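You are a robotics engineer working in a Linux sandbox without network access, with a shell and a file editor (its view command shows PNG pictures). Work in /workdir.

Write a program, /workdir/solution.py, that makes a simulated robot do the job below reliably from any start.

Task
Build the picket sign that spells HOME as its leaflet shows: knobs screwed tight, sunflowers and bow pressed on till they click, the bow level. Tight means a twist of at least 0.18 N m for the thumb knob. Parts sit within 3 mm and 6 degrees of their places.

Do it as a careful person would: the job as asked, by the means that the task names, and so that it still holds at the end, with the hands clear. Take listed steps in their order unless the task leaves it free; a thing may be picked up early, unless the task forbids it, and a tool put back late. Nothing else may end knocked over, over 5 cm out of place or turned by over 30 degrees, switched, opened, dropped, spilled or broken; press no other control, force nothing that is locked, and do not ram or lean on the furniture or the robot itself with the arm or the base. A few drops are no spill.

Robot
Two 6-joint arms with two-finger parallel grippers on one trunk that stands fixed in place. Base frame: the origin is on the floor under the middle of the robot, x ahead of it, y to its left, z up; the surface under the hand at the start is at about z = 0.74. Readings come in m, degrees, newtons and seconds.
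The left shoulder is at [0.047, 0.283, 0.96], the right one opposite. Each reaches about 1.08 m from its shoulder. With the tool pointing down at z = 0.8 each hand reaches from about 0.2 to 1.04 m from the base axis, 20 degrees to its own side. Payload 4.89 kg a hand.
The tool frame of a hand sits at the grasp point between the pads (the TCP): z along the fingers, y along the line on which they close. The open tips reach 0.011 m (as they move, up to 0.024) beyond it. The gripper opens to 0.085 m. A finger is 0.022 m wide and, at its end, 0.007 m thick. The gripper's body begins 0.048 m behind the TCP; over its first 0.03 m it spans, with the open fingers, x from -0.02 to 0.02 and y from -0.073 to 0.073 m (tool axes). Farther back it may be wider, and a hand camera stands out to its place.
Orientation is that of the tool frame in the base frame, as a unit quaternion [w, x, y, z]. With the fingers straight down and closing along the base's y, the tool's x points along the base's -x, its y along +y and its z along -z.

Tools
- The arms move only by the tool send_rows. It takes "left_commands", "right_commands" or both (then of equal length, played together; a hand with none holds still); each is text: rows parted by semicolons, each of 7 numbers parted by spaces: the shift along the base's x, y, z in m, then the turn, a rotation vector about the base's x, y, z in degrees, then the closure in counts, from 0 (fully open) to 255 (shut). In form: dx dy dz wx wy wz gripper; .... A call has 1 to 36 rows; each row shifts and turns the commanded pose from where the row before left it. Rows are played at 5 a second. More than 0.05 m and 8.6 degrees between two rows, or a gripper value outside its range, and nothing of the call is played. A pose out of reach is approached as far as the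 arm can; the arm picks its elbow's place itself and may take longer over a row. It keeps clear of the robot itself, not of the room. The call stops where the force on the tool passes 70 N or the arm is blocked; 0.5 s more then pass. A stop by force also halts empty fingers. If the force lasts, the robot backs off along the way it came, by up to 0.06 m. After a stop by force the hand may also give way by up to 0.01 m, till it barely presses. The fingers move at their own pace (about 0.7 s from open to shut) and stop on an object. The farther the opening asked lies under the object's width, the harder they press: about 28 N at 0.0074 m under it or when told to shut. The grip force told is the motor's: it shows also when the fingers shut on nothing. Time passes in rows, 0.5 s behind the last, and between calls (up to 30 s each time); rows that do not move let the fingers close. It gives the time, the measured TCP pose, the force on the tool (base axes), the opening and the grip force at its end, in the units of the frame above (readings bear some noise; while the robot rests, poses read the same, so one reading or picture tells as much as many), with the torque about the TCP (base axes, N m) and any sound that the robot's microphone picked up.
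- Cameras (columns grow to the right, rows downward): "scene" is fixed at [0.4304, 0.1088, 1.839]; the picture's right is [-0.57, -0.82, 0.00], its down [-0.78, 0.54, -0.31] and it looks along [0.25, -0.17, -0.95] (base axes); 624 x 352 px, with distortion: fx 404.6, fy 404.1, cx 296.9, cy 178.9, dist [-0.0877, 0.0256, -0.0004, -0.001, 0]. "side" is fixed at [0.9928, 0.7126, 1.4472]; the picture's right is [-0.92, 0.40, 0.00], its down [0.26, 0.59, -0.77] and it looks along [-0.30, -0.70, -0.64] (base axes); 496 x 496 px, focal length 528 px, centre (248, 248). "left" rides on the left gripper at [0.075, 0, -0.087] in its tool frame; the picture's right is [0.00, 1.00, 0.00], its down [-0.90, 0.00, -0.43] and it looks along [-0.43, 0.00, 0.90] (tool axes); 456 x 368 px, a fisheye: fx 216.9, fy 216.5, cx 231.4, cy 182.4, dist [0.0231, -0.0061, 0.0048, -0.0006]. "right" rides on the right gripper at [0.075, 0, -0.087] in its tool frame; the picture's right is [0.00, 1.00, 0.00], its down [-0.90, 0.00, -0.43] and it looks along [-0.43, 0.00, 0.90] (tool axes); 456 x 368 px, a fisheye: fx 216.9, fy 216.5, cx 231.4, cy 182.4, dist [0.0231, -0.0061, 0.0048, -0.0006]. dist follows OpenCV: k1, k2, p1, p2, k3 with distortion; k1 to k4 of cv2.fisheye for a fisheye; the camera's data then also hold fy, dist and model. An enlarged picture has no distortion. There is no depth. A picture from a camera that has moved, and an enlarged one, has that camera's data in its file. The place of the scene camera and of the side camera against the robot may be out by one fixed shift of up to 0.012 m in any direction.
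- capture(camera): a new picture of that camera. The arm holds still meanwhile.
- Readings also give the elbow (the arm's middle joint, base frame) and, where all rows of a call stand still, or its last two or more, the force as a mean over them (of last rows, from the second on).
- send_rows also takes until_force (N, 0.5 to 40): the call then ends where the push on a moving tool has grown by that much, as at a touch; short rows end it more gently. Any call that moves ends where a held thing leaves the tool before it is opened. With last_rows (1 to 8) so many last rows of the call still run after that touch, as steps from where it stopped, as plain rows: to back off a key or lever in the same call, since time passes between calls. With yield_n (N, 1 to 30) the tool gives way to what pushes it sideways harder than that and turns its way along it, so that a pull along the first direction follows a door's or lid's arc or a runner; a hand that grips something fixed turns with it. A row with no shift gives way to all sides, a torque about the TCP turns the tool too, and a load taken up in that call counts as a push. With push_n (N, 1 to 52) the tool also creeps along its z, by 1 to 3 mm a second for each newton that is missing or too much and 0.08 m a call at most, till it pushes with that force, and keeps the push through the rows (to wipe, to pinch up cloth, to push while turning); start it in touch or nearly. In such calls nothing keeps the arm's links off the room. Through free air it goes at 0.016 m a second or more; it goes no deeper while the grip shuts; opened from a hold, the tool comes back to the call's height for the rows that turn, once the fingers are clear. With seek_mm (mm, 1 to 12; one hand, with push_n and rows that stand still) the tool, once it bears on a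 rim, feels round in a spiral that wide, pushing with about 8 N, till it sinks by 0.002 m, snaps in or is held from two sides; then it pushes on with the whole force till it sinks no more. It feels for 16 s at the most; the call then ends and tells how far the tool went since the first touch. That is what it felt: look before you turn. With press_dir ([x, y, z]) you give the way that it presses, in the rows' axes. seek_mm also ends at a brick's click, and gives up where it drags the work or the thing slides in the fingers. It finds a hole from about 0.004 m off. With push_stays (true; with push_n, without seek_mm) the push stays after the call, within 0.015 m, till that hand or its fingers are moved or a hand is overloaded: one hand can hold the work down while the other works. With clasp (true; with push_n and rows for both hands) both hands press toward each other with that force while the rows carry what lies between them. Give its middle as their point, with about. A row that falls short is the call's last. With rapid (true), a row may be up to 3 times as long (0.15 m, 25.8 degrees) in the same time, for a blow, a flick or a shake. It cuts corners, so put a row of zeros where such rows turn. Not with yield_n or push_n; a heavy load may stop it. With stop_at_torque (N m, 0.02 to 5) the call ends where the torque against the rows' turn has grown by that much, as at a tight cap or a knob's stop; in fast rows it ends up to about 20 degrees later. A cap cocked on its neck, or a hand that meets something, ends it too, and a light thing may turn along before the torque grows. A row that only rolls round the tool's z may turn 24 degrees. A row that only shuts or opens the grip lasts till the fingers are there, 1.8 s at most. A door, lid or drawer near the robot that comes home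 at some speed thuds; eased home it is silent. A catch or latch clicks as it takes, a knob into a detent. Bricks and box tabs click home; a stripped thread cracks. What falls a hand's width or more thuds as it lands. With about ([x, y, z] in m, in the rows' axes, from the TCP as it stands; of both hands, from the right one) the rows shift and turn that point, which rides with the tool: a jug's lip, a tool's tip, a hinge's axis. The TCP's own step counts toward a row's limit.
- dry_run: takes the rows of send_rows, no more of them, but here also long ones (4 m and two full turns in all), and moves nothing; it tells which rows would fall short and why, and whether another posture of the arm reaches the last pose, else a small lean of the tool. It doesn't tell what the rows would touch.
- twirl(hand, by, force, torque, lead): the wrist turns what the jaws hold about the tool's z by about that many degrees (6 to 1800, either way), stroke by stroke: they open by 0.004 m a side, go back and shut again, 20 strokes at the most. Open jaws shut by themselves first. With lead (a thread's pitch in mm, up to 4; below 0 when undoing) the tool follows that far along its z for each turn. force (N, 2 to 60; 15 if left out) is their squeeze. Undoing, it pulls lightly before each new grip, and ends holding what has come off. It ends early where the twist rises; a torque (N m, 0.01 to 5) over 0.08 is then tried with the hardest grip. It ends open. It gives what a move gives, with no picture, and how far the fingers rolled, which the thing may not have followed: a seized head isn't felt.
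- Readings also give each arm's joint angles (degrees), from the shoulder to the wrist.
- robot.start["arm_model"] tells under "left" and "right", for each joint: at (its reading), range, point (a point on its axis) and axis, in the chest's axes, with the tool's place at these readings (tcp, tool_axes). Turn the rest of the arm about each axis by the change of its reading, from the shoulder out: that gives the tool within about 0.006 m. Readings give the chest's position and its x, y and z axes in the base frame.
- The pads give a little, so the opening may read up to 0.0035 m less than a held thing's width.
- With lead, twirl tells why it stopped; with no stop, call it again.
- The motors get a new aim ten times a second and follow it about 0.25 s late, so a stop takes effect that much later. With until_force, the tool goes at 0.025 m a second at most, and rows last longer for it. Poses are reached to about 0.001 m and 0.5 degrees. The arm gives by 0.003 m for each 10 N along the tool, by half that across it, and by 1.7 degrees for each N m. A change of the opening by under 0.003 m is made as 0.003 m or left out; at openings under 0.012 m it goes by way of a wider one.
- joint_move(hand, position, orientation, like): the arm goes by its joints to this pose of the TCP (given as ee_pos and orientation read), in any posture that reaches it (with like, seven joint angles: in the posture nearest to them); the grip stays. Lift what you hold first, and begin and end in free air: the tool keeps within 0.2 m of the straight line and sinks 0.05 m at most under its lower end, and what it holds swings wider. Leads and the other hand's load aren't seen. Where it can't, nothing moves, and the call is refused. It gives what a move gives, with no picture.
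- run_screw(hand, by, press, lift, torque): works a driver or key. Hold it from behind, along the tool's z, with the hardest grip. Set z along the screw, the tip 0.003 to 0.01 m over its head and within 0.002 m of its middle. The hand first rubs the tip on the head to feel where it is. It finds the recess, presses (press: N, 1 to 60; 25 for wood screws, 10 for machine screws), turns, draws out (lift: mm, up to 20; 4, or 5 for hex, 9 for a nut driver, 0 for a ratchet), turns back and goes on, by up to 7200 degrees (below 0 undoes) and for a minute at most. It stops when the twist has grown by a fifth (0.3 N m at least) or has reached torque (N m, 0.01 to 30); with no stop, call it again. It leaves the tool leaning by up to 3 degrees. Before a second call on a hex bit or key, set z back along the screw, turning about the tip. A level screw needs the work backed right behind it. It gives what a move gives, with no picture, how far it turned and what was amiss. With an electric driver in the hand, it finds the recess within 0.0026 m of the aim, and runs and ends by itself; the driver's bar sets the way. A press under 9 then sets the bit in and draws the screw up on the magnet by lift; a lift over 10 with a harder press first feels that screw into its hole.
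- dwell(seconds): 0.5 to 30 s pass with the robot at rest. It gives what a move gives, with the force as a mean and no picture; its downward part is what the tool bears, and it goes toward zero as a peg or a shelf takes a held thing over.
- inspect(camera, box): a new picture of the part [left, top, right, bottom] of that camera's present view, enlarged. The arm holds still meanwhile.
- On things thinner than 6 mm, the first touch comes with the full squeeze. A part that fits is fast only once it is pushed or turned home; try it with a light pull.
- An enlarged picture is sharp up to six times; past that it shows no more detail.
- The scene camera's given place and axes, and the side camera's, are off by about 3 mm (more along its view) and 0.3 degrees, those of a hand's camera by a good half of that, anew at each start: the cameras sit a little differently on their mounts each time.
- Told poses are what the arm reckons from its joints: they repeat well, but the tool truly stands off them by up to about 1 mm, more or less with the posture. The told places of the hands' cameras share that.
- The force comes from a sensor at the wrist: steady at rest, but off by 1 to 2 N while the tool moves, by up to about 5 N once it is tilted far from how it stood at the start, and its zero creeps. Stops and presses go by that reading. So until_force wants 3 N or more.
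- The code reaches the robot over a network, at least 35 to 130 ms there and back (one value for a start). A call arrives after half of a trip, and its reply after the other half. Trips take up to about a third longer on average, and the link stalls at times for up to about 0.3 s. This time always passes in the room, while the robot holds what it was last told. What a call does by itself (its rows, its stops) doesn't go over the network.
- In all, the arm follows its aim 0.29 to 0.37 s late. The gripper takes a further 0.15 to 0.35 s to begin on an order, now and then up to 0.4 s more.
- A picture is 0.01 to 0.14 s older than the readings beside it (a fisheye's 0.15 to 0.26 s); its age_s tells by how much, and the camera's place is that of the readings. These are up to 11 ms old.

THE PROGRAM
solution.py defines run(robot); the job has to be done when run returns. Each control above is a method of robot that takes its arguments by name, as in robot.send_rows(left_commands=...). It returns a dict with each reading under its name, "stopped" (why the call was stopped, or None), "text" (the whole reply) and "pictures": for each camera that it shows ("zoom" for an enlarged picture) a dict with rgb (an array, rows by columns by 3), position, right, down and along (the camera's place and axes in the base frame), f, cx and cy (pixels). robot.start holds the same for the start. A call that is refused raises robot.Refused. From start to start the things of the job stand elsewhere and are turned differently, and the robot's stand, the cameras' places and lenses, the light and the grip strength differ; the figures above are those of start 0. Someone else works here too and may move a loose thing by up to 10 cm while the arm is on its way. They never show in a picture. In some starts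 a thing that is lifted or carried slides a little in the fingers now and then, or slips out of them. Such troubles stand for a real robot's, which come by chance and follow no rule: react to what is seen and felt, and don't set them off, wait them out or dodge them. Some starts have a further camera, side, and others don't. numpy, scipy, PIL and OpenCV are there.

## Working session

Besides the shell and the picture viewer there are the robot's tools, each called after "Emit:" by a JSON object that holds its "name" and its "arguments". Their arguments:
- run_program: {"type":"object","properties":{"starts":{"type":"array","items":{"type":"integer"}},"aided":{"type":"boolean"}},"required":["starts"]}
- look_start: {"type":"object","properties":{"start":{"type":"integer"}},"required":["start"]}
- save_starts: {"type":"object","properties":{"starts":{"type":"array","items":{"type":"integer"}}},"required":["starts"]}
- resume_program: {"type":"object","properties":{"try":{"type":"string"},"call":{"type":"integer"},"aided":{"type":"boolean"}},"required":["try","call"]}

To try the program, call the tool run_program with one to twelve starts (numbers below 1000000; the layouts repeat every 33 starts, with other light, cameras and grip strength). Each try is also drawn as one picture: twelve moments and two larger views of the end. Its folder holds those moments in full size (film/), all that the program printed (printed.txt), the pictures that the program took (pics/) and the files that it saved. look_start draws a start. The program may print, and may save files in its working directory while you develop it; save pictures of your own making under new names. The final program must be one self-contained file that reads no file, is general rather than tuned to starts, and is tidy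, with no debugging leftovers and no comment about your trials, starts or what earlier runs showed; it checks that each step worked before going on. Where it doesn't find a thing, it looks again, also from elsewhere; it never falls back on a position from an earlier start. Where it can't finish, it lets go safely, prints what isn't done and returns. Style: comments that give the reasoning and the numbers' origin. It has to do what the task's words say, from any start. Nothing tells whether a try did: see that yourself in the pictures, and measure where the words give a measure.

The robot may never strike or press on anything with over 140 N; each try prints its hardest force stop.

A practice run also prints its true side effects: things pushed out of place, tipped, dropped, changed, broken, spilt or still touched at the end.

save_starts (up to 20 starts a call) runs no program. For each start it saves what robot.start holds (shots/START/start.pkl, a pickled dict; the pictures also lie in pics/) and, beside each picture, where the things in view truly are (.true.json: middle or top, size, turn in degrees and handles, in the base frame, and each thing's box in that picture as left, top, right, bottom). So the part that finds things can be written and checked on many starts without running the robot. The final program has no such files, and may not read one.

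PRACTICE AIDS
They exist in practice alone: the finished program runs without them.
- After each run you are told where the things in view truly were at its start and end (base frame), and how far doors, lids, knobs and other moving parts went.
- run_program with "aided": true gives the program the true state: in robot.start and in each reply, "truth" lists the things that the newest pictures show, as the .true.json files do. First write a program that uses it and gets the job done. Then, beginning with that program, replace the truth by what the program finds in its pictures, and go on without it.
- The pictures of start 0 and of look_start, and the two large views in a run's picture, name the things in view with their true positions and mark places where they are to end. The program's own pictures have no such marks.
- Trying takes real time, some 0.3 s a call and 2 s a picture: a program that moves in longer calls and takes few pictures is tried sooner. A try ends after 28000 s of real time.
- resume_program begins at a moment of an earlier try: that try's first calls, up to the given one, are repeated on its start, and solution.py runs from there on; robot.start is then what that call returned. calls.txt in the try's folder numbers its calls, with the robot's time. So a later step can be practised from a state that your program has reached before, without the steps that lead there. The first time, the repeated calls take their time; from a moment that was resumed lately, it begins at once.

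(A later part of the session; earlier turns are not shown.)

```bash
cd /workdir && cat src/80_job.py
```

```text
# ---------------------------------------------------------------- the job

PLAQUES = ('H', 'wreath', 'M', 'E')  # from the left; the wreath stands for the O
CLICKING = ('sunflower', 'bow')
TWIST = 0.25  # N m for a knob: the 0.18 asked for, with room for the sensor's error


def leaflet_steps():
    """The leaflet's order: each part's name and its place (mm) on the back."""
    outer, inner = COLUMNS[::3], COLUMNS[1:3]
    return (
        [(colour + ' picket', (0, y, 0)) for colour, y in zip(['white', 'green'] * 2, COLUMNS)]
        + [('rail', (x, 0, PLANK)) for x in ROWS[::-1]]
        + [('knob', (x, y, 2 * PLANK)) for y in outer for x in ROWS[::-1]]
        + [('sunflower', (x, y, 2 * PLANK)) for y in inner for x in ROWS[::-1]]
        + [(name, (0, y, PLANK)) for name, y in zip(PLAQUES, COLUMNS)]
        + [('bow', (POST_X, COLUMNS[1], PLANK + POST_SHOULDER))])


def has_clicked(arm):
    return 'snap' in arm.heard or 'click' in arm.heard


class Job(Handling):
    """The leaflet's steps, each checked by touch and by sight."""

    def place_of(self, spot):
        return self.back.pose @ frame(np.array(spot) * MM)

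    def host_of(self, part, spot):
        """The part that this one goes onto."""
        if part.kind == 'plaque':
            return next(other for other in self.mounted if other.spot == (0, spot[1], 0))
        if part.kind == 'bow':
            return next(other for other in self.mounted if other.name == 'wreath')
        return self.back

    # ---- putting a part on

    def look_from_above(self, load, host, seat):
        """Hold the part just over its place, a little aside so that the camera sees that place."""
        arm, grip = load.arm, GRIPS[load.part.kind]
        tool = load.tool_for(host.pose @ seat)
        inward = np.sign(tool[:3, 1] @ (arm.base - tool[:3, 3]))
        aside = tool[:3, :2] @ np.multiply(load.grasp.faces.aside, [MM, inward * MM]) * [1, 1, 0]
        above = shifted(tool, aside + UP * (grip.entry + 0.045))
        self.travel(arm, self.standoff(arm, above, 0.005))
        return self.follow_sign([arm.picture(self.back.surround(0.02))])

    def look_at_host(self, load, host, seat):
        """The pose of what a part goes onto, from a close-up; None if it isn't where expected."""
        arm, part, place = load.arm, load.part, host.pose @ seat
        foot = place[:3, 3]
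        if host is self.back:  # of the pegs that the part takes, the one nearest to the camera
            pegs = outline(list(itertools.product(ROWS, COLUMNS)), seat[2, 3] / MM + 3)
            foot = min((foot for foot in carry(host.pose, pegs)
                        if clearance(foot[None], part.model.at(place)) < 0),
                       key=lambda foot: np.linalg.norm(foot - (arm.pose @ arm.mount)[:3, 3]))
        close = arm.picture(foot + UP * GRIPS[part.kind].entry + 0.014 * SIX_WAYS)
        fit = fit_pose(host.model, host.pose, [close], FINE, (1, 1, 0.05, 0.01, 0.01, 0.01),
                       self.others(host))
        note('    host', close.number, (fit.pose - host.pose)[:3, 3] * 1000, 'share %.2f' % fit.share, fit.count, 'UNSEEN' * (fit.share < 0.38))  #DEV
        return fit.pose if fit.share > 0.38 else None

    def sight(self, load, host, seat):
        """Measure both the part and what it goes onto; as one camera sees both from one pose, its
        own errors cancel.

        seat is the part's place in the host's frame. Returns the tool's pose for it, or None if
        the part can't be put on as it is held.
        """
        arm, part = load.arm, load.part
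        for searched in (False, True):
            there = self.look_from_above(load, host, seat)
            if not self.look_at_load(load):
                return None
            pose = self.look_at_host(load, host, seat) if there or searched else None
            if pose is None and not searched:
                self.find_sign(arm)
            else:
                break
        tool = load.tool_for((host.pose if pose is None else pose) @ seat)
        # A knob is turned about the tool's axis, so it has to lie on that axis.
        askew = part.kind == 'knob' and (lean_of(tool) > 3 or np.hypot(*load.hold[:2, 3]) > 2 * MM)
        crowded = self.crowding(tool, load.width, self.others(part), overlap=3 * MM) == np.inf
        if askew or crowded or not arm.reaches(tool, planning=False):
            note('    BAD HOLD', show(load.hold), arm.reaches(tool), self.crowding(tool, load.width, self.others(part)))  #DEV
            return None
        return tool

    def insert(self, load, tool):
        """Lower the part onto its pegs, feeling for them if it lands on top; tells if it is on."""
        arm, grip = load.arm, GRIPS[load.part.kind]

        def height():
            return arm.pose[2, 3] - tool[2, 3]

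        tool = shifted(tool, np.array(MISS.pop(len(self.mounted), (0, 0, 0))) * MM)  #DEV
        if arm.move(shifted(tool, UP * (grip.entry + 0.012)), rest=0, until_force=8):
            note('    IN THE WAY', height())  #DEV
            return False
        arm.settle(shifted(tool, UP * (grip.entry + 0.004)))
        quick = max(0, round((grip.entry / MM - 7) / 3))
        self.touch_down(arm, -UP, [1] * 9 + [3] * quick + [1] * 10)
        note('    down: height %.1f' % (height() * 1000), 'off', (arm.pose - tool)[:2, 3] * 1000, 'force', arm.force, bool(arm.reply['stopped']), arm.heard)  #DEV
        halfway = (grip.entry + grip.rest) / 2
        home = min(halfway, grip.rest + 2 * MM)
        if home < height() < grip.entry + MM:  # on a chamfer, or it rubs: a firmer push will do
            self.touch_down(arm, -UP, [1] * round((height() - grip.rest) / MM + 6), 9)
            note('    PUSHED: height %.1f' % (height() * 1000), 'off', (arm.pose - tool)[:2, 3] * 1000, arm.heard)  #DEV
        if height() > halfway:  # only then: on a part that is on, the spiral would drag the sign
            arm.wait(2, push_n=10, seek_mm=3, press_dir=[0, 0, -1])
            note('    SEEK: height %.1f' % (height() * 1000), 'off', (arm.pose - tool)[:2, 3] * 1000, 'force', arm.force, bool(arm.reply['stopped']), arm.heard)  #DEV
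        strayed = np.linalg.norm((arm.pose - tool)[:2, 3]) > 6 * MM  # it has slid off sideways
        return has_clicked(arm) or height() < home and not strayed

    def put_on(self, load, host, seat):
        """Tells whether the part could be brought onto its pegs."""
        load.arm.heard = ''
        for _ in range(3):
            tool = self.sight(load, host, seat)
            if tool is None:
                break
            if self.insert(load, tool):
                return True
            self.unload(load.arm)
            if self.touch_down(load.arm, UP, [2] * 14, 8):  # it is on after all, and holds
                return True
        return False

    # ---- fastening

    def screw(self, arm):
        """Run a knob down its six turns of 1 mm; tells whether it ended tight."""
        start = arm.pose[2, 3]
        for _ in range(5):
            stopped = arm.read(self.robot.twirl(hand=arm.side, by=1800, force=15, torque=TWIST,
                                                lead=1.0))['stopped']
            note('    twirl: sunk %.1f' % ((start - arm.pose[2, 3]) * 1000), 'force', arm.force, extras(arm.reply))  #DEV
            if stopped or start - arm.pose[2, 3] > 0.008:  # deeper, the tips would meet the rail
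                break
        arm.jaws(0.04)
        arm.slide(0.03 * UP, 0.01)
        return 'torque asked for' in (stopped or '')

    @staticmethod
    def press(arm, most):
        """Push down by about 3 N a step till it clicks: a sunflower takes 10 N, the bow 20 N.
        Sinking by 3 mm with no click means that the fingers slide."""
        start = arm.pose[2, 3]
        for _ in range(20):
            if has_clicked(arm) or arm.force[2] > most or start - arm.pose[2, 3] > 3 * MM:
                break
            arm.slide(-UP * 1.5 * MM, rest=2)
        note('    press: sunk %.1f' % ((start - arm.pose[2, 3]) * 1000), 'force', arm.force, arm.heard or 'NO CLICK')  #DEV
        return has_clicked(arm)

    def fasten(self, load):
        """Finish what the part needs and leave it; tells whether it is fast."""
        if load.part.kind == 'knob':
            load.arm.load = None
            return self.screw(load.arm)
        fast = load.part.kind not in CLICKING or self.press(load.arm, 30)
        self.let_go(load)
        return fast

    def fasten_again(self, load):
        """A second go at a part that stands on its peg: grip a knob anew, or press on the top of
        the others with shut fingers, which don't slide."""
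        arm, part = load.arm, load.part
        tool = load.tool_for(part.pose)
        note('    AGAIN')  #DEV
        if part.kind == 'knob':
            self.hover(arm, tool, load.width + 0.012)
            return self.straddle(arm, tool, load.grasp) and self.screw(arm)
        top = np.r_[part.pose[:2, 3], part.corners[:, 2].max() + tip_reach(0)]
        tool = frame(top, rot_z(lean_and_spin(tool[:3, :3])[1]) @ DOWN)
        self.hover(arm, tool, 0)
        arm.settle(shifted(tool, UP * 0.008))
        self.touch_down(arm, -UP, [1] * 14)
        fast = self.press(arm, 36)
        arm.slide(0.04 * UP, 0.01)
        return fast

    def level_bow(self, load, place):
        """Turn the bow on its post till it is level."""
        arm = load.arm
        note('    LEVEL BOW')  #DEV
        tool = load.tool_for(load.part.pose)
        self.hover(arm, tool, load.width + 0.008)
        if self.straddle(arm, tool, load.grasp):
            arm.jaws(SQUEEZE)
            arm.move(load.tool_for(frame(load.part.pose[:3, 3], place[:3, :3])), until_force=10)
        self.let_go(load)

    # ---- checking

    def check(self, arm, part, host, seat):
        """Look at a part that has been put on from two sides, and set its pose to what is seen.
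        Returns how far it stands over its place, or None if it isn't there."""
        part.pose = host.pose @ seat
        arm.aim_jaws(FULL_OPENING)
        axes, views = rot_z(lean_and_spin(arm.pose[:3, :3])[1]) @ DOWN, []
        for side in (1, -1):
            offset = 0.04 * side * axes[:, 1] + 0.1 * UP
            self.go(arm, self.standoff(arm, frame(part.middle + offset, axes)))
            if not views:
                self.follow_sign([arm.picture(self.back.surround(0.02))])
                part.pose = host.pose @ seat
            views.append(arm.picture(part.surround(0.01)))
        place, others = part.pose, self.others(part)
        # The others' height has been felt; a knob's hasn't, as the fingers regrip it all the time.
        heights = (0, 0.003, 0.006) if part.kind == 'knob' else (0,)
        fits = [fit_pose(part.model, shifted(place, UP * height), views, CLOSE,
                         (2, 2, 0.05, 0.01, 0.01, 4), others) for height in heights]
        note('    check', views[0].number, (fits[0].pose - place)[:2, 3] * 1000, 'turn %.2f' % wrap(heading(fits[0].pose) - heading(place)), 'shares', np.array([f.share for f in fits]))  #DEV
        fit = max(fits, key=lambda fit: fit.share + 0.1 * (fit is fits[0]))
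        if fit.share < 0.3 or np.linalg.norm((fit.pose - place)[:2, 3]) > 0.004:
            note('    NOT IN PLACE')  #DEV
            return None
        part.pose = fit.pose
        return fit.pose[2, 3] - place[2, 3]

    def mount(self, load, goal, spot):
        """Put the held part on at the goal pose; tells whether it sits there and is fast."""
        part, arm = load.part, load.arm
        host = self.host_of(part, spot)
        seat = inverse(self.place_of(host.spot)) @ goal
        if not self.put_on(load, host, seat):
            self.set_aside(load)
            return False
        part.fast = self.fasten(load)
        height = self.check(arm, part, host, seat)
        if height is not None and (not part.fast or part.kind == 'knob' and height > 2 * MM):
            part.fast = self.fasten_again(load)
            height = self.check(arm, part, host, seat)
        for _ in range(2):
            if (part.kind == 'bow' and height is not None
                    and abs(wrap(heading(part.pose) - heading(self.back.pose), 180)) > 3):
                self.level_bow(load, host.pose @ seat)
                height = self.check(arm, part, host, seat)
        return part.fast and height is not None and height < 2 * MM

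    @staticmethod
    def sits(part, place):
        """Whether a part that has been fastened is within the task's 3 mm and 6 degrees."""
        pose = nearest_alike(part.pose, part.model, place)
        turn = tilt(pose) if part.model.period == ROUND else turn_between(pose, place)
        return part.fast and np.linalg.norm((pose - place)[:3, 3]) < 3 * MM and turn < 6

    # ---- the steps

    def next_part(self, name, target):
        """The loose part to use: of those that may be the one named, the nearest to its place."""
        fitting = [part for part in self.loose if part.name == name]
        unread = [part for part in self.loose if part.name == 'plaque' and name in PLAQUES]
        side = np.sign(carry(inverse(self.back.pose), target[:3, 3])[1].round(3))
        return min(fitting or unread, default=None, key=lambda part: (
            np.linalg.norm(part.middle - target[:3, 3]) + part.put_off - self.on_sign(part)
            - 3 * side * np.clip(part.middle[1] - self.back.pose[1, 3], -0.1, 0.1)))

    def bring(self, part, views, spot):
        """One go with a located part: mount it, or lay it so that it can be mounted next time."""
        target = self.place_of(spot)
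        plan = self.plan_mounting(part, target)
        direct = True
        if plan.cost > 4:  # an awkward grasp: two easy ones may be safer
            other = self.plan_restaging(part, target)
            if other.cost + 2.5 < plan.cost or (plan.cost > 9 and other.cost < np.inf):
                plan, direct = other, False
        if plan.cost == np.inf:  # it may be easier once its neighbours are gone, or seen anew
            note('  NO PLAN')  #DEV
            part.put_off += 1
            return False
        note('  plan', 'direct' if direct else 'RESTAGE', plan.arm.side, plan.grasp.name, 'pitch', plan.grasp.pitch, 'open %.0f' % (plan.opening * 1000), 'cost %.1f' % plan.cost, 'goal', show(plan.goal))  #DEV
        try:
            load = self.take(part, plan, views)
            if load and direct:
                return self.mount(load, plan.goal, spot)
            if load:
                self.put_down(load, plan.goal)
        except Dropped:
            self.give_up_load(plan.arm)
        return False

    def do_step(self, name, spot):
        misses = 0
        for _ in range(14):  # reading the plaques alone may take four rounds
            part = self.next_part(name, self.place_of(spot))
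            setbacks = misses + (len(part.failed) + part.put_off if part else 0)
            views = part and self.locate(part, self.arm_for(part), (0, 45, -45)[setbacks % 3])
            if views and part.name == 'plaque' and part.overturned:  # to be read, it must be turned
                self.bring(part, views, spot)
            elif not views or part.name == 'plaque':
                misses += 1
                note('  MISS', misses)  #DEV
                if part is None and misses > 3:
                    raise Unfinished(f"the {name} wasn't found")
                if part is None or misses % 2 == 0:
                    self.survey()
            elif part.name == name and (self.sits(part, self.place_of(spot))
                                        or self.bring(part, views, spot)):
                part.spot, part.seat = spot, inverse(self.back.pose) @ part.pose
                self.loose.remove(part)
                self.mounted.append(part)
                return
        raise Unfinished(f"the {name} didn't go on")

    def steps_left(self):
        done = [part.spot for part in self.mounted]
        return [(name, spot) for name, spot in leaflet_steps() if spot not in done]

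    def look_over(self):
        """See the finished sign once more; a top part that has left its place is loose again."""
        for arm in self.arms:
            own = [part for part in self.mounted
                   if part.spot[1] * arm.sense > 0 and part.model not in (PICKET, RAIL)]
            points, views = np.vstack([part.surround(0.005) for part in own]), []
            arm.aim_jaws(FULL_OPENING)
            for x in (0, 0.09):
                self.travel(arm, self.standoff(arm, frame(points.mean(0) + [x, 0, 0.11], DOWN)))
                views.append(arm.picture(points))
            self.follow_sign(views)
            for part in own:
                if not any(self.shows(view, part) for view in views):
                    note('  GONE', part.name, part.spot)  #DEV
                    self.mounted.remove(part)
                    self.loose.append(part)

    def prepare(self):
        for arm in self.arms:
            self.park(arm)
        self.survey()
        self.beds = [(part.kind, part.pose) for part in self.loose]
        for arm in self.arms[::-1]:
            self.calibrate(arm)

    def build(self):
        for _ in range(2):
            for name, spot in self.steps_left():
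                checkpoint(self, '%02d' % len(self.mounted))  #DEV
                note('STEP', len(self.mounted), name, spot, 't', max(a.reply['time_s'] for a in self.arms))  #DEV
                self.do_step(name, spot)
                if len(self.mounted) == STOP: return  #DEV
            self.look_over()
            if not self.steps_left():
                return

    def withdraw(self):
        """Lay down what is still held and take both hands clear."""
        for arm in sorted(self.arms, key=lambda arm: arm.pose[2, 3]):
            try:
                if arm.load:
                    self.set_aside(arm.load)
            except Dropped:
                self.give_up_load(arm)
            self.park(arm)


MISS, STOP = {}, 99  #DEV
def run(robot):
    robot = Counted(robot)  #DEV
    if STATE: globals()['Job'] = functools.partial(restore, blob=STATE, cls=globals()['Job'])  #DEV
    job = Job(robot)
    if STATE: job.prepare = lambda: 0  #DEV
    try:
        job.prepare()
        job.build()
    except Exception as reason:  # whatever has gone wrong, the hands must still let go and leave
        print('Stopped:', reason)
        import traceback; note('TRACE', traceback.format_exc())  #DEV
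    try:
        job.withdraw()
    except (Unfinished, robot.Refused) as reason:
        print("The hands couldn't be taken clear:", reason)
    left = [name for name, _ in job.steps_left()]
    print('Not mounted: ' + ', '.join(left) if left else 'The sign is finished.')
```

```bash
cd /workdir && cat src/60_scene.py
```

```text
# ---------------------------------------------------------------- what lies where

WIDE = (12, 9, 6, 4, 3, 2, 2, 1.4, 1, 1)  # search widths (mm) from a rough guess
CLOSE = (3, 2, 1.4, 1, 1)  # and from a good one
FINE = (1.4, 1, 0.7, 0.5, 0.5)  # and in a close-up
FLAT = (15, 15, 6, 0.2, 0.2, 20)  # spreads of a part that lies flat
FREE = (15, 15, 15, 25, 25, 20)  # of one that leans on something
UPRIGHT = (8, 8, 1, 0.2, 0.2, 20)  # of a small one whose height is known
LEANING = (5, 5, 5, 15, 15, 15)  # of a small one whose lean is roughly known
STILL = (0.1,) * 6  # and of one whose pose is only to be tested

# Leans from which the search for a large part's pose starts, its spreads, and by how much it must
# fit better than the pose before. A rail's roll shows faintly: a false one gains up to 0.1.
LEANS = [([(10, 0, 0), (0, 10, 0)], FREE, 0.05)]
RAIL_LEANS = [([(10, 0, 0)], FREE[:4] + (0.5, 20), 0.05), ([(0, 25, 0)], FREE[:4] + (3, 20), 0.15)]
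# Turns from which the search for a small part's pose starts; knobs and sunflowers rest at about 50.
ROUND_TUMBLES = [rot(rot_z(turn)[0] * lean)
                 for lean, step in ((20, 90), (50, 45), (90, 45), (165, 90))
                 for turn in range(0, 360, step)]
BOW_TUMBLES = [rot([pitch, 0, 0]) @ rot([0, roll, 0])
               for pitch in (-15, 0, 15) for roll in range(-135, 181, 45)]


class Unfinished(Exception):
    """The job can't go on; the text says why."""


def coverage(view, part, others=()):
    """The share of the part's place in a picture that has the part's colours."""
    spread = np.random.default_rng(0)
    corners = part.model.solids[0].corners
    pairs = corners[spread.integers(len(corners), size=(400, 2))]
    share = spread.random((400, 1))
    points = pairs[:, 0] * share + pairs[:, 1] * (1 - share)
    points = carry(part.pose, 0.9 * points + 0.1 * corners.mean(0))
    pixels = view.project(points)
    seen = view.inside(pixels) & ~view.blocked(points, view.gripper + list(others))
    if np.count_nonzero(seen) < 20:
        return 0.0
    columns, rows = np.round(pixels[seen]).astype(int).T
    classes = colour_classes(view.paint[rows, columns])
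    return float(np.any([classes[name] for name in FOOTPRINTS[part.kind][0]], 0).mean())


def bore_evidence(views, pose):
    """From -1 to 1: whether a hole shows under a small part, in the pictures that face its foot.

    A hole has under a fifth of its rim's brightness; the bow's tartan keeps over half in green.
    """
    foot, votes = pose @ frame(axes=rot([180, 0, 0])), []
    for view in views:
        if angle(foot[:3, 2], view.eye - foot[:3, 3]) < 70:
            fit = fit_pose(BORE, foot, [view], (1.4, 1, 0.7), (1, 1) + STILL[2:])
            rings = carry(fit.pose, [ring(1.6, 0), ring(4.4, 0)])
            hole, rim = np.median(view.colours(view.project(rings))[..., 1], axis=1)
            note('        bore %.2f %.2f' % (fit.share, hole / rim), level=2)  #DEV
            votes += [1 if fit.share > 0.6 and hole < 0.45 * rim else -1] if fit.count else []
    return np.mean(votes) if votes else 0.0


def face_colours(views, pose, height, half=24):
    """A plaque's face as the pictures show it, at a millimetre a cell."""
    steps = np.arange(-half, half + 1)
    points = carry(pose, grid(steps, steps, height) * MM)
    return np.mean([cv2.remap(view.paint, view.project(points).astype(np.float32), None,
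                              cv2.INTER_LINEAR) for view in views], 0)


def on_edge(pose):
    return abs(tilt(pose) - 90) < 15


def read_plaque(views, pose):
    """Which plaque this is and which way is up: the name and the pose turned to match."""
    if np.mean(colour_classes(face_colours(views, pose, 14, 22))['black']) > 0.9:  # its back
        return 'plaque', pose @ frame(14 * MM * UP, rot([180, 0, 0]))
    turns = [pose @ frame(axes=rot_z(turn)) for turn in (0, 90, 180, 270)]
    leafy = colour_classes(face_colours(views, pose, 22))
    if np.mean(leafy['leaf'] | leafy['green']) > 0.25:
        # The post is bare wood, the only thing on the wreath that is redder than the board's shade.
        spot = frame((POST_X * MM, 0, 0))
        redness = [face_colours(views, turned @ spot, POST_SHOULDER, 4)[..., 0].mean()
                   for turned in turns]
        note('      wreath', np.array(redness))  #DEV
        return 'wreath', turns[int(np.argmax(redness))]
    scores = {}
    for letter, corners in LETTERS.items():
        stencil = np.zeros((43, 43), np.float32)
        cv2.fillPoly(stencil, [np.round((np.array(corners)[:, ::-1] + 21) * 2).astype(np.int32)], 1,
                     shift=1)
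        for index, turned in enumerate(turns):
            face = face_colours(views, turned, 16)[..., 2]
            scores[letter, index] = cv2.matchTemplate(face, stencil, cv2.TM_CCOEFF_NORMED).max()
    letter, index = max(scores, key=scores.get)
    note('      letters', {l: round(float(max(v for k, v in scores.items() if k[0] == l)), 2) for l in LETTERS})  #DEV
    return (letter, turns[index]) if scores[letter, index] > 0.5 else ('plaque', pose)


class Scene:
    """The robot's picture of the table, and the looking and travelling that keep it true."""

    def __init__(self, robot):
        self.robot = robot
        self.arms = [Arm(robot, 'left'), Arm(robot, 'right')]
        self.room, self.back = None, None
        self.loose, self.mounted = [], []
        self.beds = []  # the kind and the pose of each part as it was first seen

    def others(self, part=None):
        """The bodies of everything but this part."""
        parts = [self.back] + self.loose + self.mounted
        return [body for other in parts if other is not part for body in other.bodies]

    # ---- getting about

    @staticmethod
    def berth(arm):
        """Where an arm waits: drawn back, and as far to its side as the room allows."""
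        return arm.nearest(frame([0.42, 0.52 * arm.sense, 1.02], DOWN))

    def park(self, arm):
        if np.linalg.norm((arm.pose - self.berth(arm))[:3, 3]) > 0.02:
            self.go(arm, self.berth(arm))

    @staticmethod
    def extent(arm, pose):
        """Points on the hand and on what it holds, with the tool at a pose."""
        held = [carry(pose @ arm.load.hold, arm.load.part.model.corners)] if arm.load else []
        return np.vstack([hand_at(pose, arm.opening)] + held)

    def off_leaflet(self, arm, pose):
        return clearance(self.extent(arm, pose), self.room.leaflet if self.room else [])

    def standoff(self, arm, pose, margin=0.02):
        """A pose to look from: this one, drawn back till it is in reach and off the leaflet."""
        pose = arm.nearest(pose)
        for _ in range(40):
            if self.off_leaflet(arm, pose) > margin:
                break
            pose = arm.nearest(shifted(pose, -0.01 * self.room.leaflet[0][1][:3, 0]))
        return pose

    def go(self, arm, goal):
        """Up, across and down; round the leaflet's front if it is near.

        A part is carried low and slowly, 25 mm over the tallest thing, so that a fall does little.
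        """
        held = arm.load and arm.load.part
        tops = [part.corners[:, 2].max() for part in self.loose + self.mounted if part is not held]
        tallest = max([FACE_Z + PEG_TOP * MM] + tops)
        hanging = max(pose[2, 3] - self.extent(arm, pose)[:, 2].min()
                      for pose in arm.path(arm.pose, goal, 1)[::3] + [goal])
        height = tallest + hanging + (0.025 if held else 0.04)
        start, end = (arm.nearest(shifted(pose, UP * max(0, height - pose[2, 3])))
                      for pose in (arm.pose, goal))
        route = [start, end]
        if min(self.off_leaflet(arm, pose) for pose in arm.path(start, end, 0.02)) < 0.012:
            foot = self.room.leaflet[0][1]
            # 0.13 m in front of the foot, the hand and its camera can spin freely.
            route[1:1] = [arm.nearest(shifted(pose, -foot[:3, 0] * max(
                0, carry(inverse(foot), pose[:3, 3])[0] + 0.13))) for pose in (start, end)]
        stopped = arm.move(*route, goal, step=0.03 if arm.load else 0.045)
        if LEFT_THE_TOOL in stopped:  # late news of a part that is already known to be gone
            self.go(arm, goal)
        elif stopped:
            raise Unfinished(f'the {arm.side} arm met something on its way')

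    def other(self, arm):
        return self.arms[arm is self.arms[0]]

    def travel(self, arm, goal):
        """Bring one arm to a pose, with the other one out of its way."""
        self.park(self.other(arm))
        self.go(arm, goal)

    def arm_for(self, part):
        return self.arms[int(part.middle[1] < self.back.pose[1, 3])]

    # ---- finding the parts

    def sweep(self, x, spin):
        """Whole pictures from along the table, each arm taking its half."""
        views = []
        for arm in self.arms:
            own = []
            for out in np.array([0.08, 0.27, 0.46]) * arm.sense - 0.04:
                self.travel(arm, arm.nearest(frame([x, out, 1.03], rot_z(spin * arm.sense) @ DOWN)))
                own.append(arm.picture())
                if self.room is None:
                    arm.bound = max(arm.bound, Room(own).bound(arm.sense))
            views += own
        return views

    def survey(self):
        """Find the fixed things and all parts that aren't mounted yet."""
        views = []
        for attempt in range(3):
            # First from over the middle; then from the near edge, where the floor is no backdrop.
            near = self.room.table[:, 0].min() if self.room else 0.45
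            views += self.sweep(*[(0.72, 90), (near + 0.05, 0), (near + 0.2, 0)][attempt])
            if self.room is None:
                room = Room(views)
                if room.board is None or (not room.leaflet and attempt < 2):
                    continue
                self.room = room
                for arm in self.arms:
                    arm.bound = room.bound(arm.sense)
            missing = self.take_stock(views)
            if not missing:
                return
        if self.back is None:
            raise Unfinished("the sign's back wasn't found")
        # What isn't on the table may have fallen onto the sign.
        for arm, kind in itertools.product(self.arms, missing):
            part = Part(kind, shifted(self.back.pose, [0, 0.07 * arm.sense, 0]))
            if (sum(other.kind == kind for other in self.loose + self.mounted) < KIT[kind]
                    and self.refind(part, self.overlook(arm, part))):
                self.loose.append(part)

    def take_stock(self, views):
        """List the loose parts; returns the kinds of which some are missing."""
        plan = Plan(views, self.room.table.min(0), self.room.table.max(0), 0.002, room=self.room)
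        known = self.mounted + [self.back] if self.back else []
        for part in known:
            plan.open &= ~plan.area(part.surround(0.004))
        self.loose, missing = [], []
        for kind, count in KIT.items():
            count -= sum(part.kind == kind for part in known)
            matches = plan.search(FOOTPRINTS[kind], count) if count else []
            if len(matches) < count:
                missing.append(kind)
            note('  stock', kind, [(round(float(s), 2), (p[:2] * 1000).round().tolist(), float(h)) for s, p, h in matches])  #DEV
            for _, place, turn in matches:
                part = Part(kind, frame(place - UP * TOPS[kind] * MM, rot_z(turn)))
                if kind == 'back':
                    self.back = part
                else:
                    self.loose.append(part)
        return missing

    # ---- keeping track of the sign

    def calibrate(self, arm):
        """Fit the camera's mount and the back's pose to views from all round the back."""
        for _ in range(3):
            views = []
            bearing = arm.posture(frame(self.back.middle, DOWN)).bearing
            for spin, pitch in ((0, 0), (75, 0), (150, 0), (0, 20), (-75, 0), (-150, 0)):
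                axes = rot_z(spin + bearing) @ rot([0, pitch, 0]) @ DOWN
                pose = frame(self.back.middle - 0.13 * axes[:, 2], axes)
                self.travel(arm, self.standoff(arm, pose))
                views.append(arm.picture(self.back.surround(0.01)))
            pose = fit_pose(BACK, self.back.pose, views, WIDE[:5], FLAT).pose
            mount, pose = fit_mount(BACK, pose, views, FACE_Z)
            shares = [fit_pose(BACK, pose, [view], (1,), STILL).share for view in views]
            note('calibrated', arm.side, mount[:3, 3] * 1000, rotvec(mount[:3, :3]), show(pose), np.array(shares))  #DEV
            if min(shares) > 0.4 * max(shares) > 0.12:  # it lay still for all of them
                break
            self.find_sign(arm)
        else:
            raise Unfinished("the sign's back couldn't be measured")
        # The brass hanger marks the sign's top: it is yellower than the board on the other side.
        ends = alike(pose, BARE_PLAQUE)
        blues = [np.mean([view.paint[tuple(np.round(pixel[::-1]).astype(int))][1] for view in views
                          for pixel in view.project(carry(end, HANGER)) if view.inside(pixel)])
                 for end in ends]
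        note('    hanger', np.array(blues))  #DEV
        arm.mount, self.back.pose = mount, ends[int(np.argmin(blues))]

    def move_sign(self, pose):
        self.back.pose = frame(np.r_[pose[:2, 3], FACE_Z], rot_z(heading(pose)))
        for part in self.mounted:
            part.pose = self.back.pose @ part.seat

    def fit_sign(self, views, guess):
        self.move_sign(guess)
        riders = [(part.model, part.pose, self.others(part))
                  for part in self.mounted if part.model in (PICKET, RAIL)]
        return fit_pose(BACK, guess, views, (3, 2, 2, 1.4, 1.4), (3, 3, 0.1, 0.02, 0.02, 1.5),
                        self.others(self.back), riders=riders)

    def search_sign(self, views, near):
        """The best fit round some poses. A wide search would take a shadow's edge for the back's,
        so several narrow ones are made."""
        steps = itertools.product((-5, 0, 5), (-5, 0, 5), (-2.5, 0, 2.5))
        fit = max((self.fit_sign(views, pose @ frame((x * MM, y * MM, 0), rot_z(turn)))
                   for (x, y, turn), pose in itertools.product(steps, near)),
                  key=lambda fit: fit.share)
        note('    sign search', (fit.pose - near[0])[:3, 3] * 1000, 'turn %.2f' % (heading(fit.pose) - heading(near[0])), 'share %.2f' % fit.share, fit.count)  #DEV
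        return fit

    def follow_sign(self, views):
        """Keep track of the sign, which slides a little as it is worked on; False if it is gone."""
        before = self.back.pose
        fit = self.fit_sign(views, before)
        note('    sign', [v.number for v in views], (fit.pose - before)[:3, 3] * 1000, 'turn %.2f' % (heading(fit.pose) - heading(before)), 'share %.2f' % fit.share, fit.count)  #DEV
        if fit.share < 0.38:
            fit = self.search_sign(views, [before])
        self.move_sign(fit.pose if fit.share > 0.3 else before)
        return fit.share > 0.3

    def find_sign(self, arm):
        """Search for the sign from three sides, as someone may have moved it by up to 0.1 m."""
        views, before = [], self.back.pose
        for offset in ([0, 0.12, 0.22], [0.1, 0, 0.22], [0, -0.12, 0.22]):
            self.travel(arm, self.standoff(arm, frame(before[:3, 3] + offset, DOWN)))
            views.append(arm.picture())
        plan = Plan(views, before[:2, 3] - 0.28, before[:2, 3] + 0.28, 0.002, room=self.room)
        for part in self.loose:
            if not (arm.load and arm.load.part is part):
                plan.open &= ~plan.area(part.corners, 0.003)
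        corners = np.vstack([part.corners for part in [self.back] + self.mounted])
        corners = carry(inverse(before), corners)[:, :2] / MM
        footprint = (SIGN_COLOURS, [corners[ConvexHull(corners).vertices]],
                     heading(before) + np.arange(-90, 90, 2), 0.3)
        found = [frame(place, rot_z(turn)) for _, place, turn in plan.search(footprint, 1)]
        note('    FIND SIGN', [show(pose) for pose in found])  #DEV
        fit = self.search_sign(views, found + [before])
        self.move_sign(fit.pose if fit.share > 0.2 else before)
        if fit.share <= 0.2:
            raise Unfinished("the sign isn't to be seen")

    # ---- measuring a loose part

    def overlook(self, arm, part, spin=0):
        """A whole picture from over a part, with the fingers spread out of the way."""
        arm.aim_jaws(FULL_OPENING)
        self.travel(arm, self.standoff(arm, frame(part.middle + 0.16 * UP, rot_z(spin) @ DOWN)))
        return arm.picture()

    def refind(self, part, view):
        """Search a wide picture for a part, which someone may have moved by up to 0.1 m."""
        half = 0.115 + part.model.radius
        patch = [view], part.middle[:2] - half, part.middle[:2] + half, 0.0015
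        sign = [self.back] + self.mounted
        known = [other for other in sign + self.loose if other is not part]
        plan = Plan(*patch, FACE_Z, self.room)
        plan.explain(known, view.eye)
        matches = [match + (part.kind,) for match in plan.search(FOOTPRINTS[part.kind], 1)]
        if part.kind == 'plaque':  # on the sign its black plate is lost among the shadows
            plan = Plan(*patch, FACE_Z + 0.03, self.room)
            plan.open &= plan.area(np.vstack([other.corners for other in sign]))
            for other in known:
                if other.kind == 'plaque':
                    plan.open &= ~plan.area(other.corners, -0.008)
            matches += plan.faces()
        note('    refind', [(round(float(s), 2), ((p - part.middle)[:2] * 1000).round().tolist(), float(h), n) for s, p, h, n in sorted(matches, key=lambda m: -m[0])[:2]])  #DEV
        if matches:
            _, place, turn, part.name = max(matches, key=lambda match: match[0])
            place += (place - view.eye) * (FACE_Z - place[2]) / (place - view.eye)[2]
            part.pose = frame(place - UP * TOPS[part.kind] * MM, rot_z(turn))
        return bool(matches)

    def locate(self, part, arm, spin=0):
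        """Measure a loose part from three sides; gives the pictures, or None if it is gone."""
        wide = self.overlook(arm, part, spin)
        # A plaque that has been stood on its edge doesn't show its footprint, unless it has fallen.
        standing = [part.pose] if part.kind == 'plaque' and on_edge(part.pose) else []
        if not (self.refind(part, wide) or standing):
            return None
        views, height = [wide], max(0.1, part.model.radius)
        for offset in ([-0.04, 0.06 * arm.sense, height], [0.04, -0.06 * arm.sense, height]):
            pose = frame(part.middle + rot_z(spin) @ offset, rot_z(spin) @ DOWN)
            self.travel(arm, self.standoff(arm, pose))
            views.append(arm.picture(part.surround(0.025 if self.on_sign(part) else 0.012)))
        fit = (self.tumbled_pose(part, views) if part.kind in TUMBLING
               else self.best_pose(part, views, self.first_guesses(part, wide) + standing))
        if part.kind == 'plaque' and not on_edge(fit.pose):
            part.name, part.pose = read_plaque(views[1:], fit.pose)
            fit = self.best_pose(part, views, [part.pose])
        part.pose = fit.pose
        there = all(self.shows(view, part) for view in views[1:])
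        note('  located', part.name, show(part.pose), 'share %.2f' % fit.share, 'views', views[0].number, '' if there else 'NOT THERE')  #DEV
        return views if there else None

    def on_sign(self, part):
        return within(carry(self.back.pose, PANEL.corners)[:, :2], part.corners).any()

    def first_guesses(self, part, view):
        """Poses that fit the colour match, which knows neither the height nor a plaque's way up."""
        ray = (view.eye - part.middle) / (view.eye - part.middle)[2]
        heights = (0, 0.014, 0.028, 0.042) if self.on_sign(part) else (0,)
        turns = (0, 90) if part.kind == 'plaque' else (0,)
        return [shifted(part.pose, ray * height) @ frame(axes=rot_z(turn))
                for height in heights for turn in turns]

    def shows(self, view, part):
        """Whether the part's colours and edges are where it is believed to be."""
        others = self.others(part)
        covered = coverage(view, part, others)
        share = fit_pose(part.model, part.pose, [view], (1.4,), STILL, others).share
        note('      shows', view.number, 'covered %.2f share %.2f' % (covered, share))  #DEV
        return covered > 0.15 and share > 0.22

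    def judge(self, part):
        """A function that rates fits of this part. A pose inside something else hides its own
        outline, so few points make a poor fit, and so does sinking in."""
        model, others = part.model, self.others(part)

        def merit(fit):
            corners = carry(fit.pose, model.corners)
            sunk = -min(self.room.over_ground(corners), clearance(corners, others) + 2 * MM) / MM
            return fit.share * min(1.0, fit.count / 120) - 0.03 * max(0.0, sunk - 1.5)

        return merit

    def best_pose(self, part, views, guesses):
        """The part's pose: flat, unless a leaning one fits clearly better."""
        model, others, merit = part.model, self.others(part), self.judge(part)
        middle = frame(model.middle)

        def flat_from(guess, reaches):
            up = np.copysign(UP, guess[2, 2])
            level = frame(guess[:3, 3], rot(swing(guess[:3, 2], up)) @ guess[:3, :3])
            return fit_pose(model, level, views, reaches, FLAT, others)

        best = max((flat_from(guess, WIDE) for guess in guesses), key=merit)
        for leans, spread, lead in RAIL_LEANS if part.kind == 'rail' else LEANS:
            starts = [best.pose @ middle @ frame(axes=rot(sense * np.array(lean))) @ inverse(middle)
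                      for lean in leans for sense in (1, -1)]
            free = max((fit_pose(model, start, views, WIDE, spread, others)
                        for start in guesses + starts), key=merit)
            best = max(best, flat_from(free.pose, WIDE[3:]), key=merit)
            note('      flat %.2f' % merit(best), show(best.pose), 'free %.2f' % merit(free), show(free.pose))  #DEV
            if tilt(free.pose) > 1.5 and merit(free) > merit(best) + lead:
                best = free
        return best

    def resting_poses(self, part, view, turns):
        """Poses that fit a small part's colour match, turned so and resting on what is below."""
        model, ray = part.model, (view.eye - part.middle) / (view.eye - part.middle)[2]
        grounds = self.room.heights_near(part.middle)
        if self.on_sign(part):
            grounds += [FACE_Z + layers * PLANK * MM for layers in range(5)]
        for ground, turn in itertools.product(grounds, turns):
            axes = part.pose[:3, :3] @ turn
            rise = ground - ((model.corners - model.middle) @ axes[2]).min() - part.middle[2]
            yield frame(part.middle + ray * rise, axes) @ frame(-model.middle)

    def tumbled_pose(self, part, views):
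        """The pose of a small part, which may lie any way up.

        Its shadow is as large as itself, so the searches are narrow ones, from many starts.
        """
        model, others, merit = part.model, self.others(part), self.judge(part)

        def best_from(shifts):
            def starts(turns):
                return [shifted(pose, shift) for shift in shifts
                        for pose in self.resting_poses(part, views[0], turns)]

            upright = max((fit_pose(model, pose, views, WIDE[2:], UPRIGHT, others)
                           for pose in starts([np.eye(3)])), key=merit)
            fits = [fit_pose(model, pose, views, (6, 4, 3, 2, 2), LEANING, others)
                    for pose in starts(ROUND_TUMBLES if model.period == ROUND else BOW_TUMBLES)]
            # Upside down, a knob or the bow has much the same outline: only the hole tells.
            over = frame(model.middle, rot([0, 180, 0])) @ frame(-model.middle)
            poses = [fit.pose for fit in sorted(fits, key=merit)[-4:]]
            fits = [upright] + [fit_pose(model, pose, views, CLOSE, LEANING, others)
                                for pose in poses + [poses[-1] @ over, upright.pose @ over]]
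            note('      poses', ['%.2f@%.0f' % (merit(f) + 0.2 * bore_evidence(views[1:], f.pose) + 0.05 * (f is upright), tilt(f.pose)) for f in fits])  #DEV
            return max(fits, key=lambda fit: merit(fit) + 0.05 * (fit is upright)
                       + 0.2 * bore_evidence(views[1:], fit.pose))

        best = best_from([np.zeros(3)])
        if merit(best) < 0.66:  # the colour match may have been centred on one end of the part
            best = best_from([np.zeros(3), *ring(9, 0, count=6)])
        return best
```

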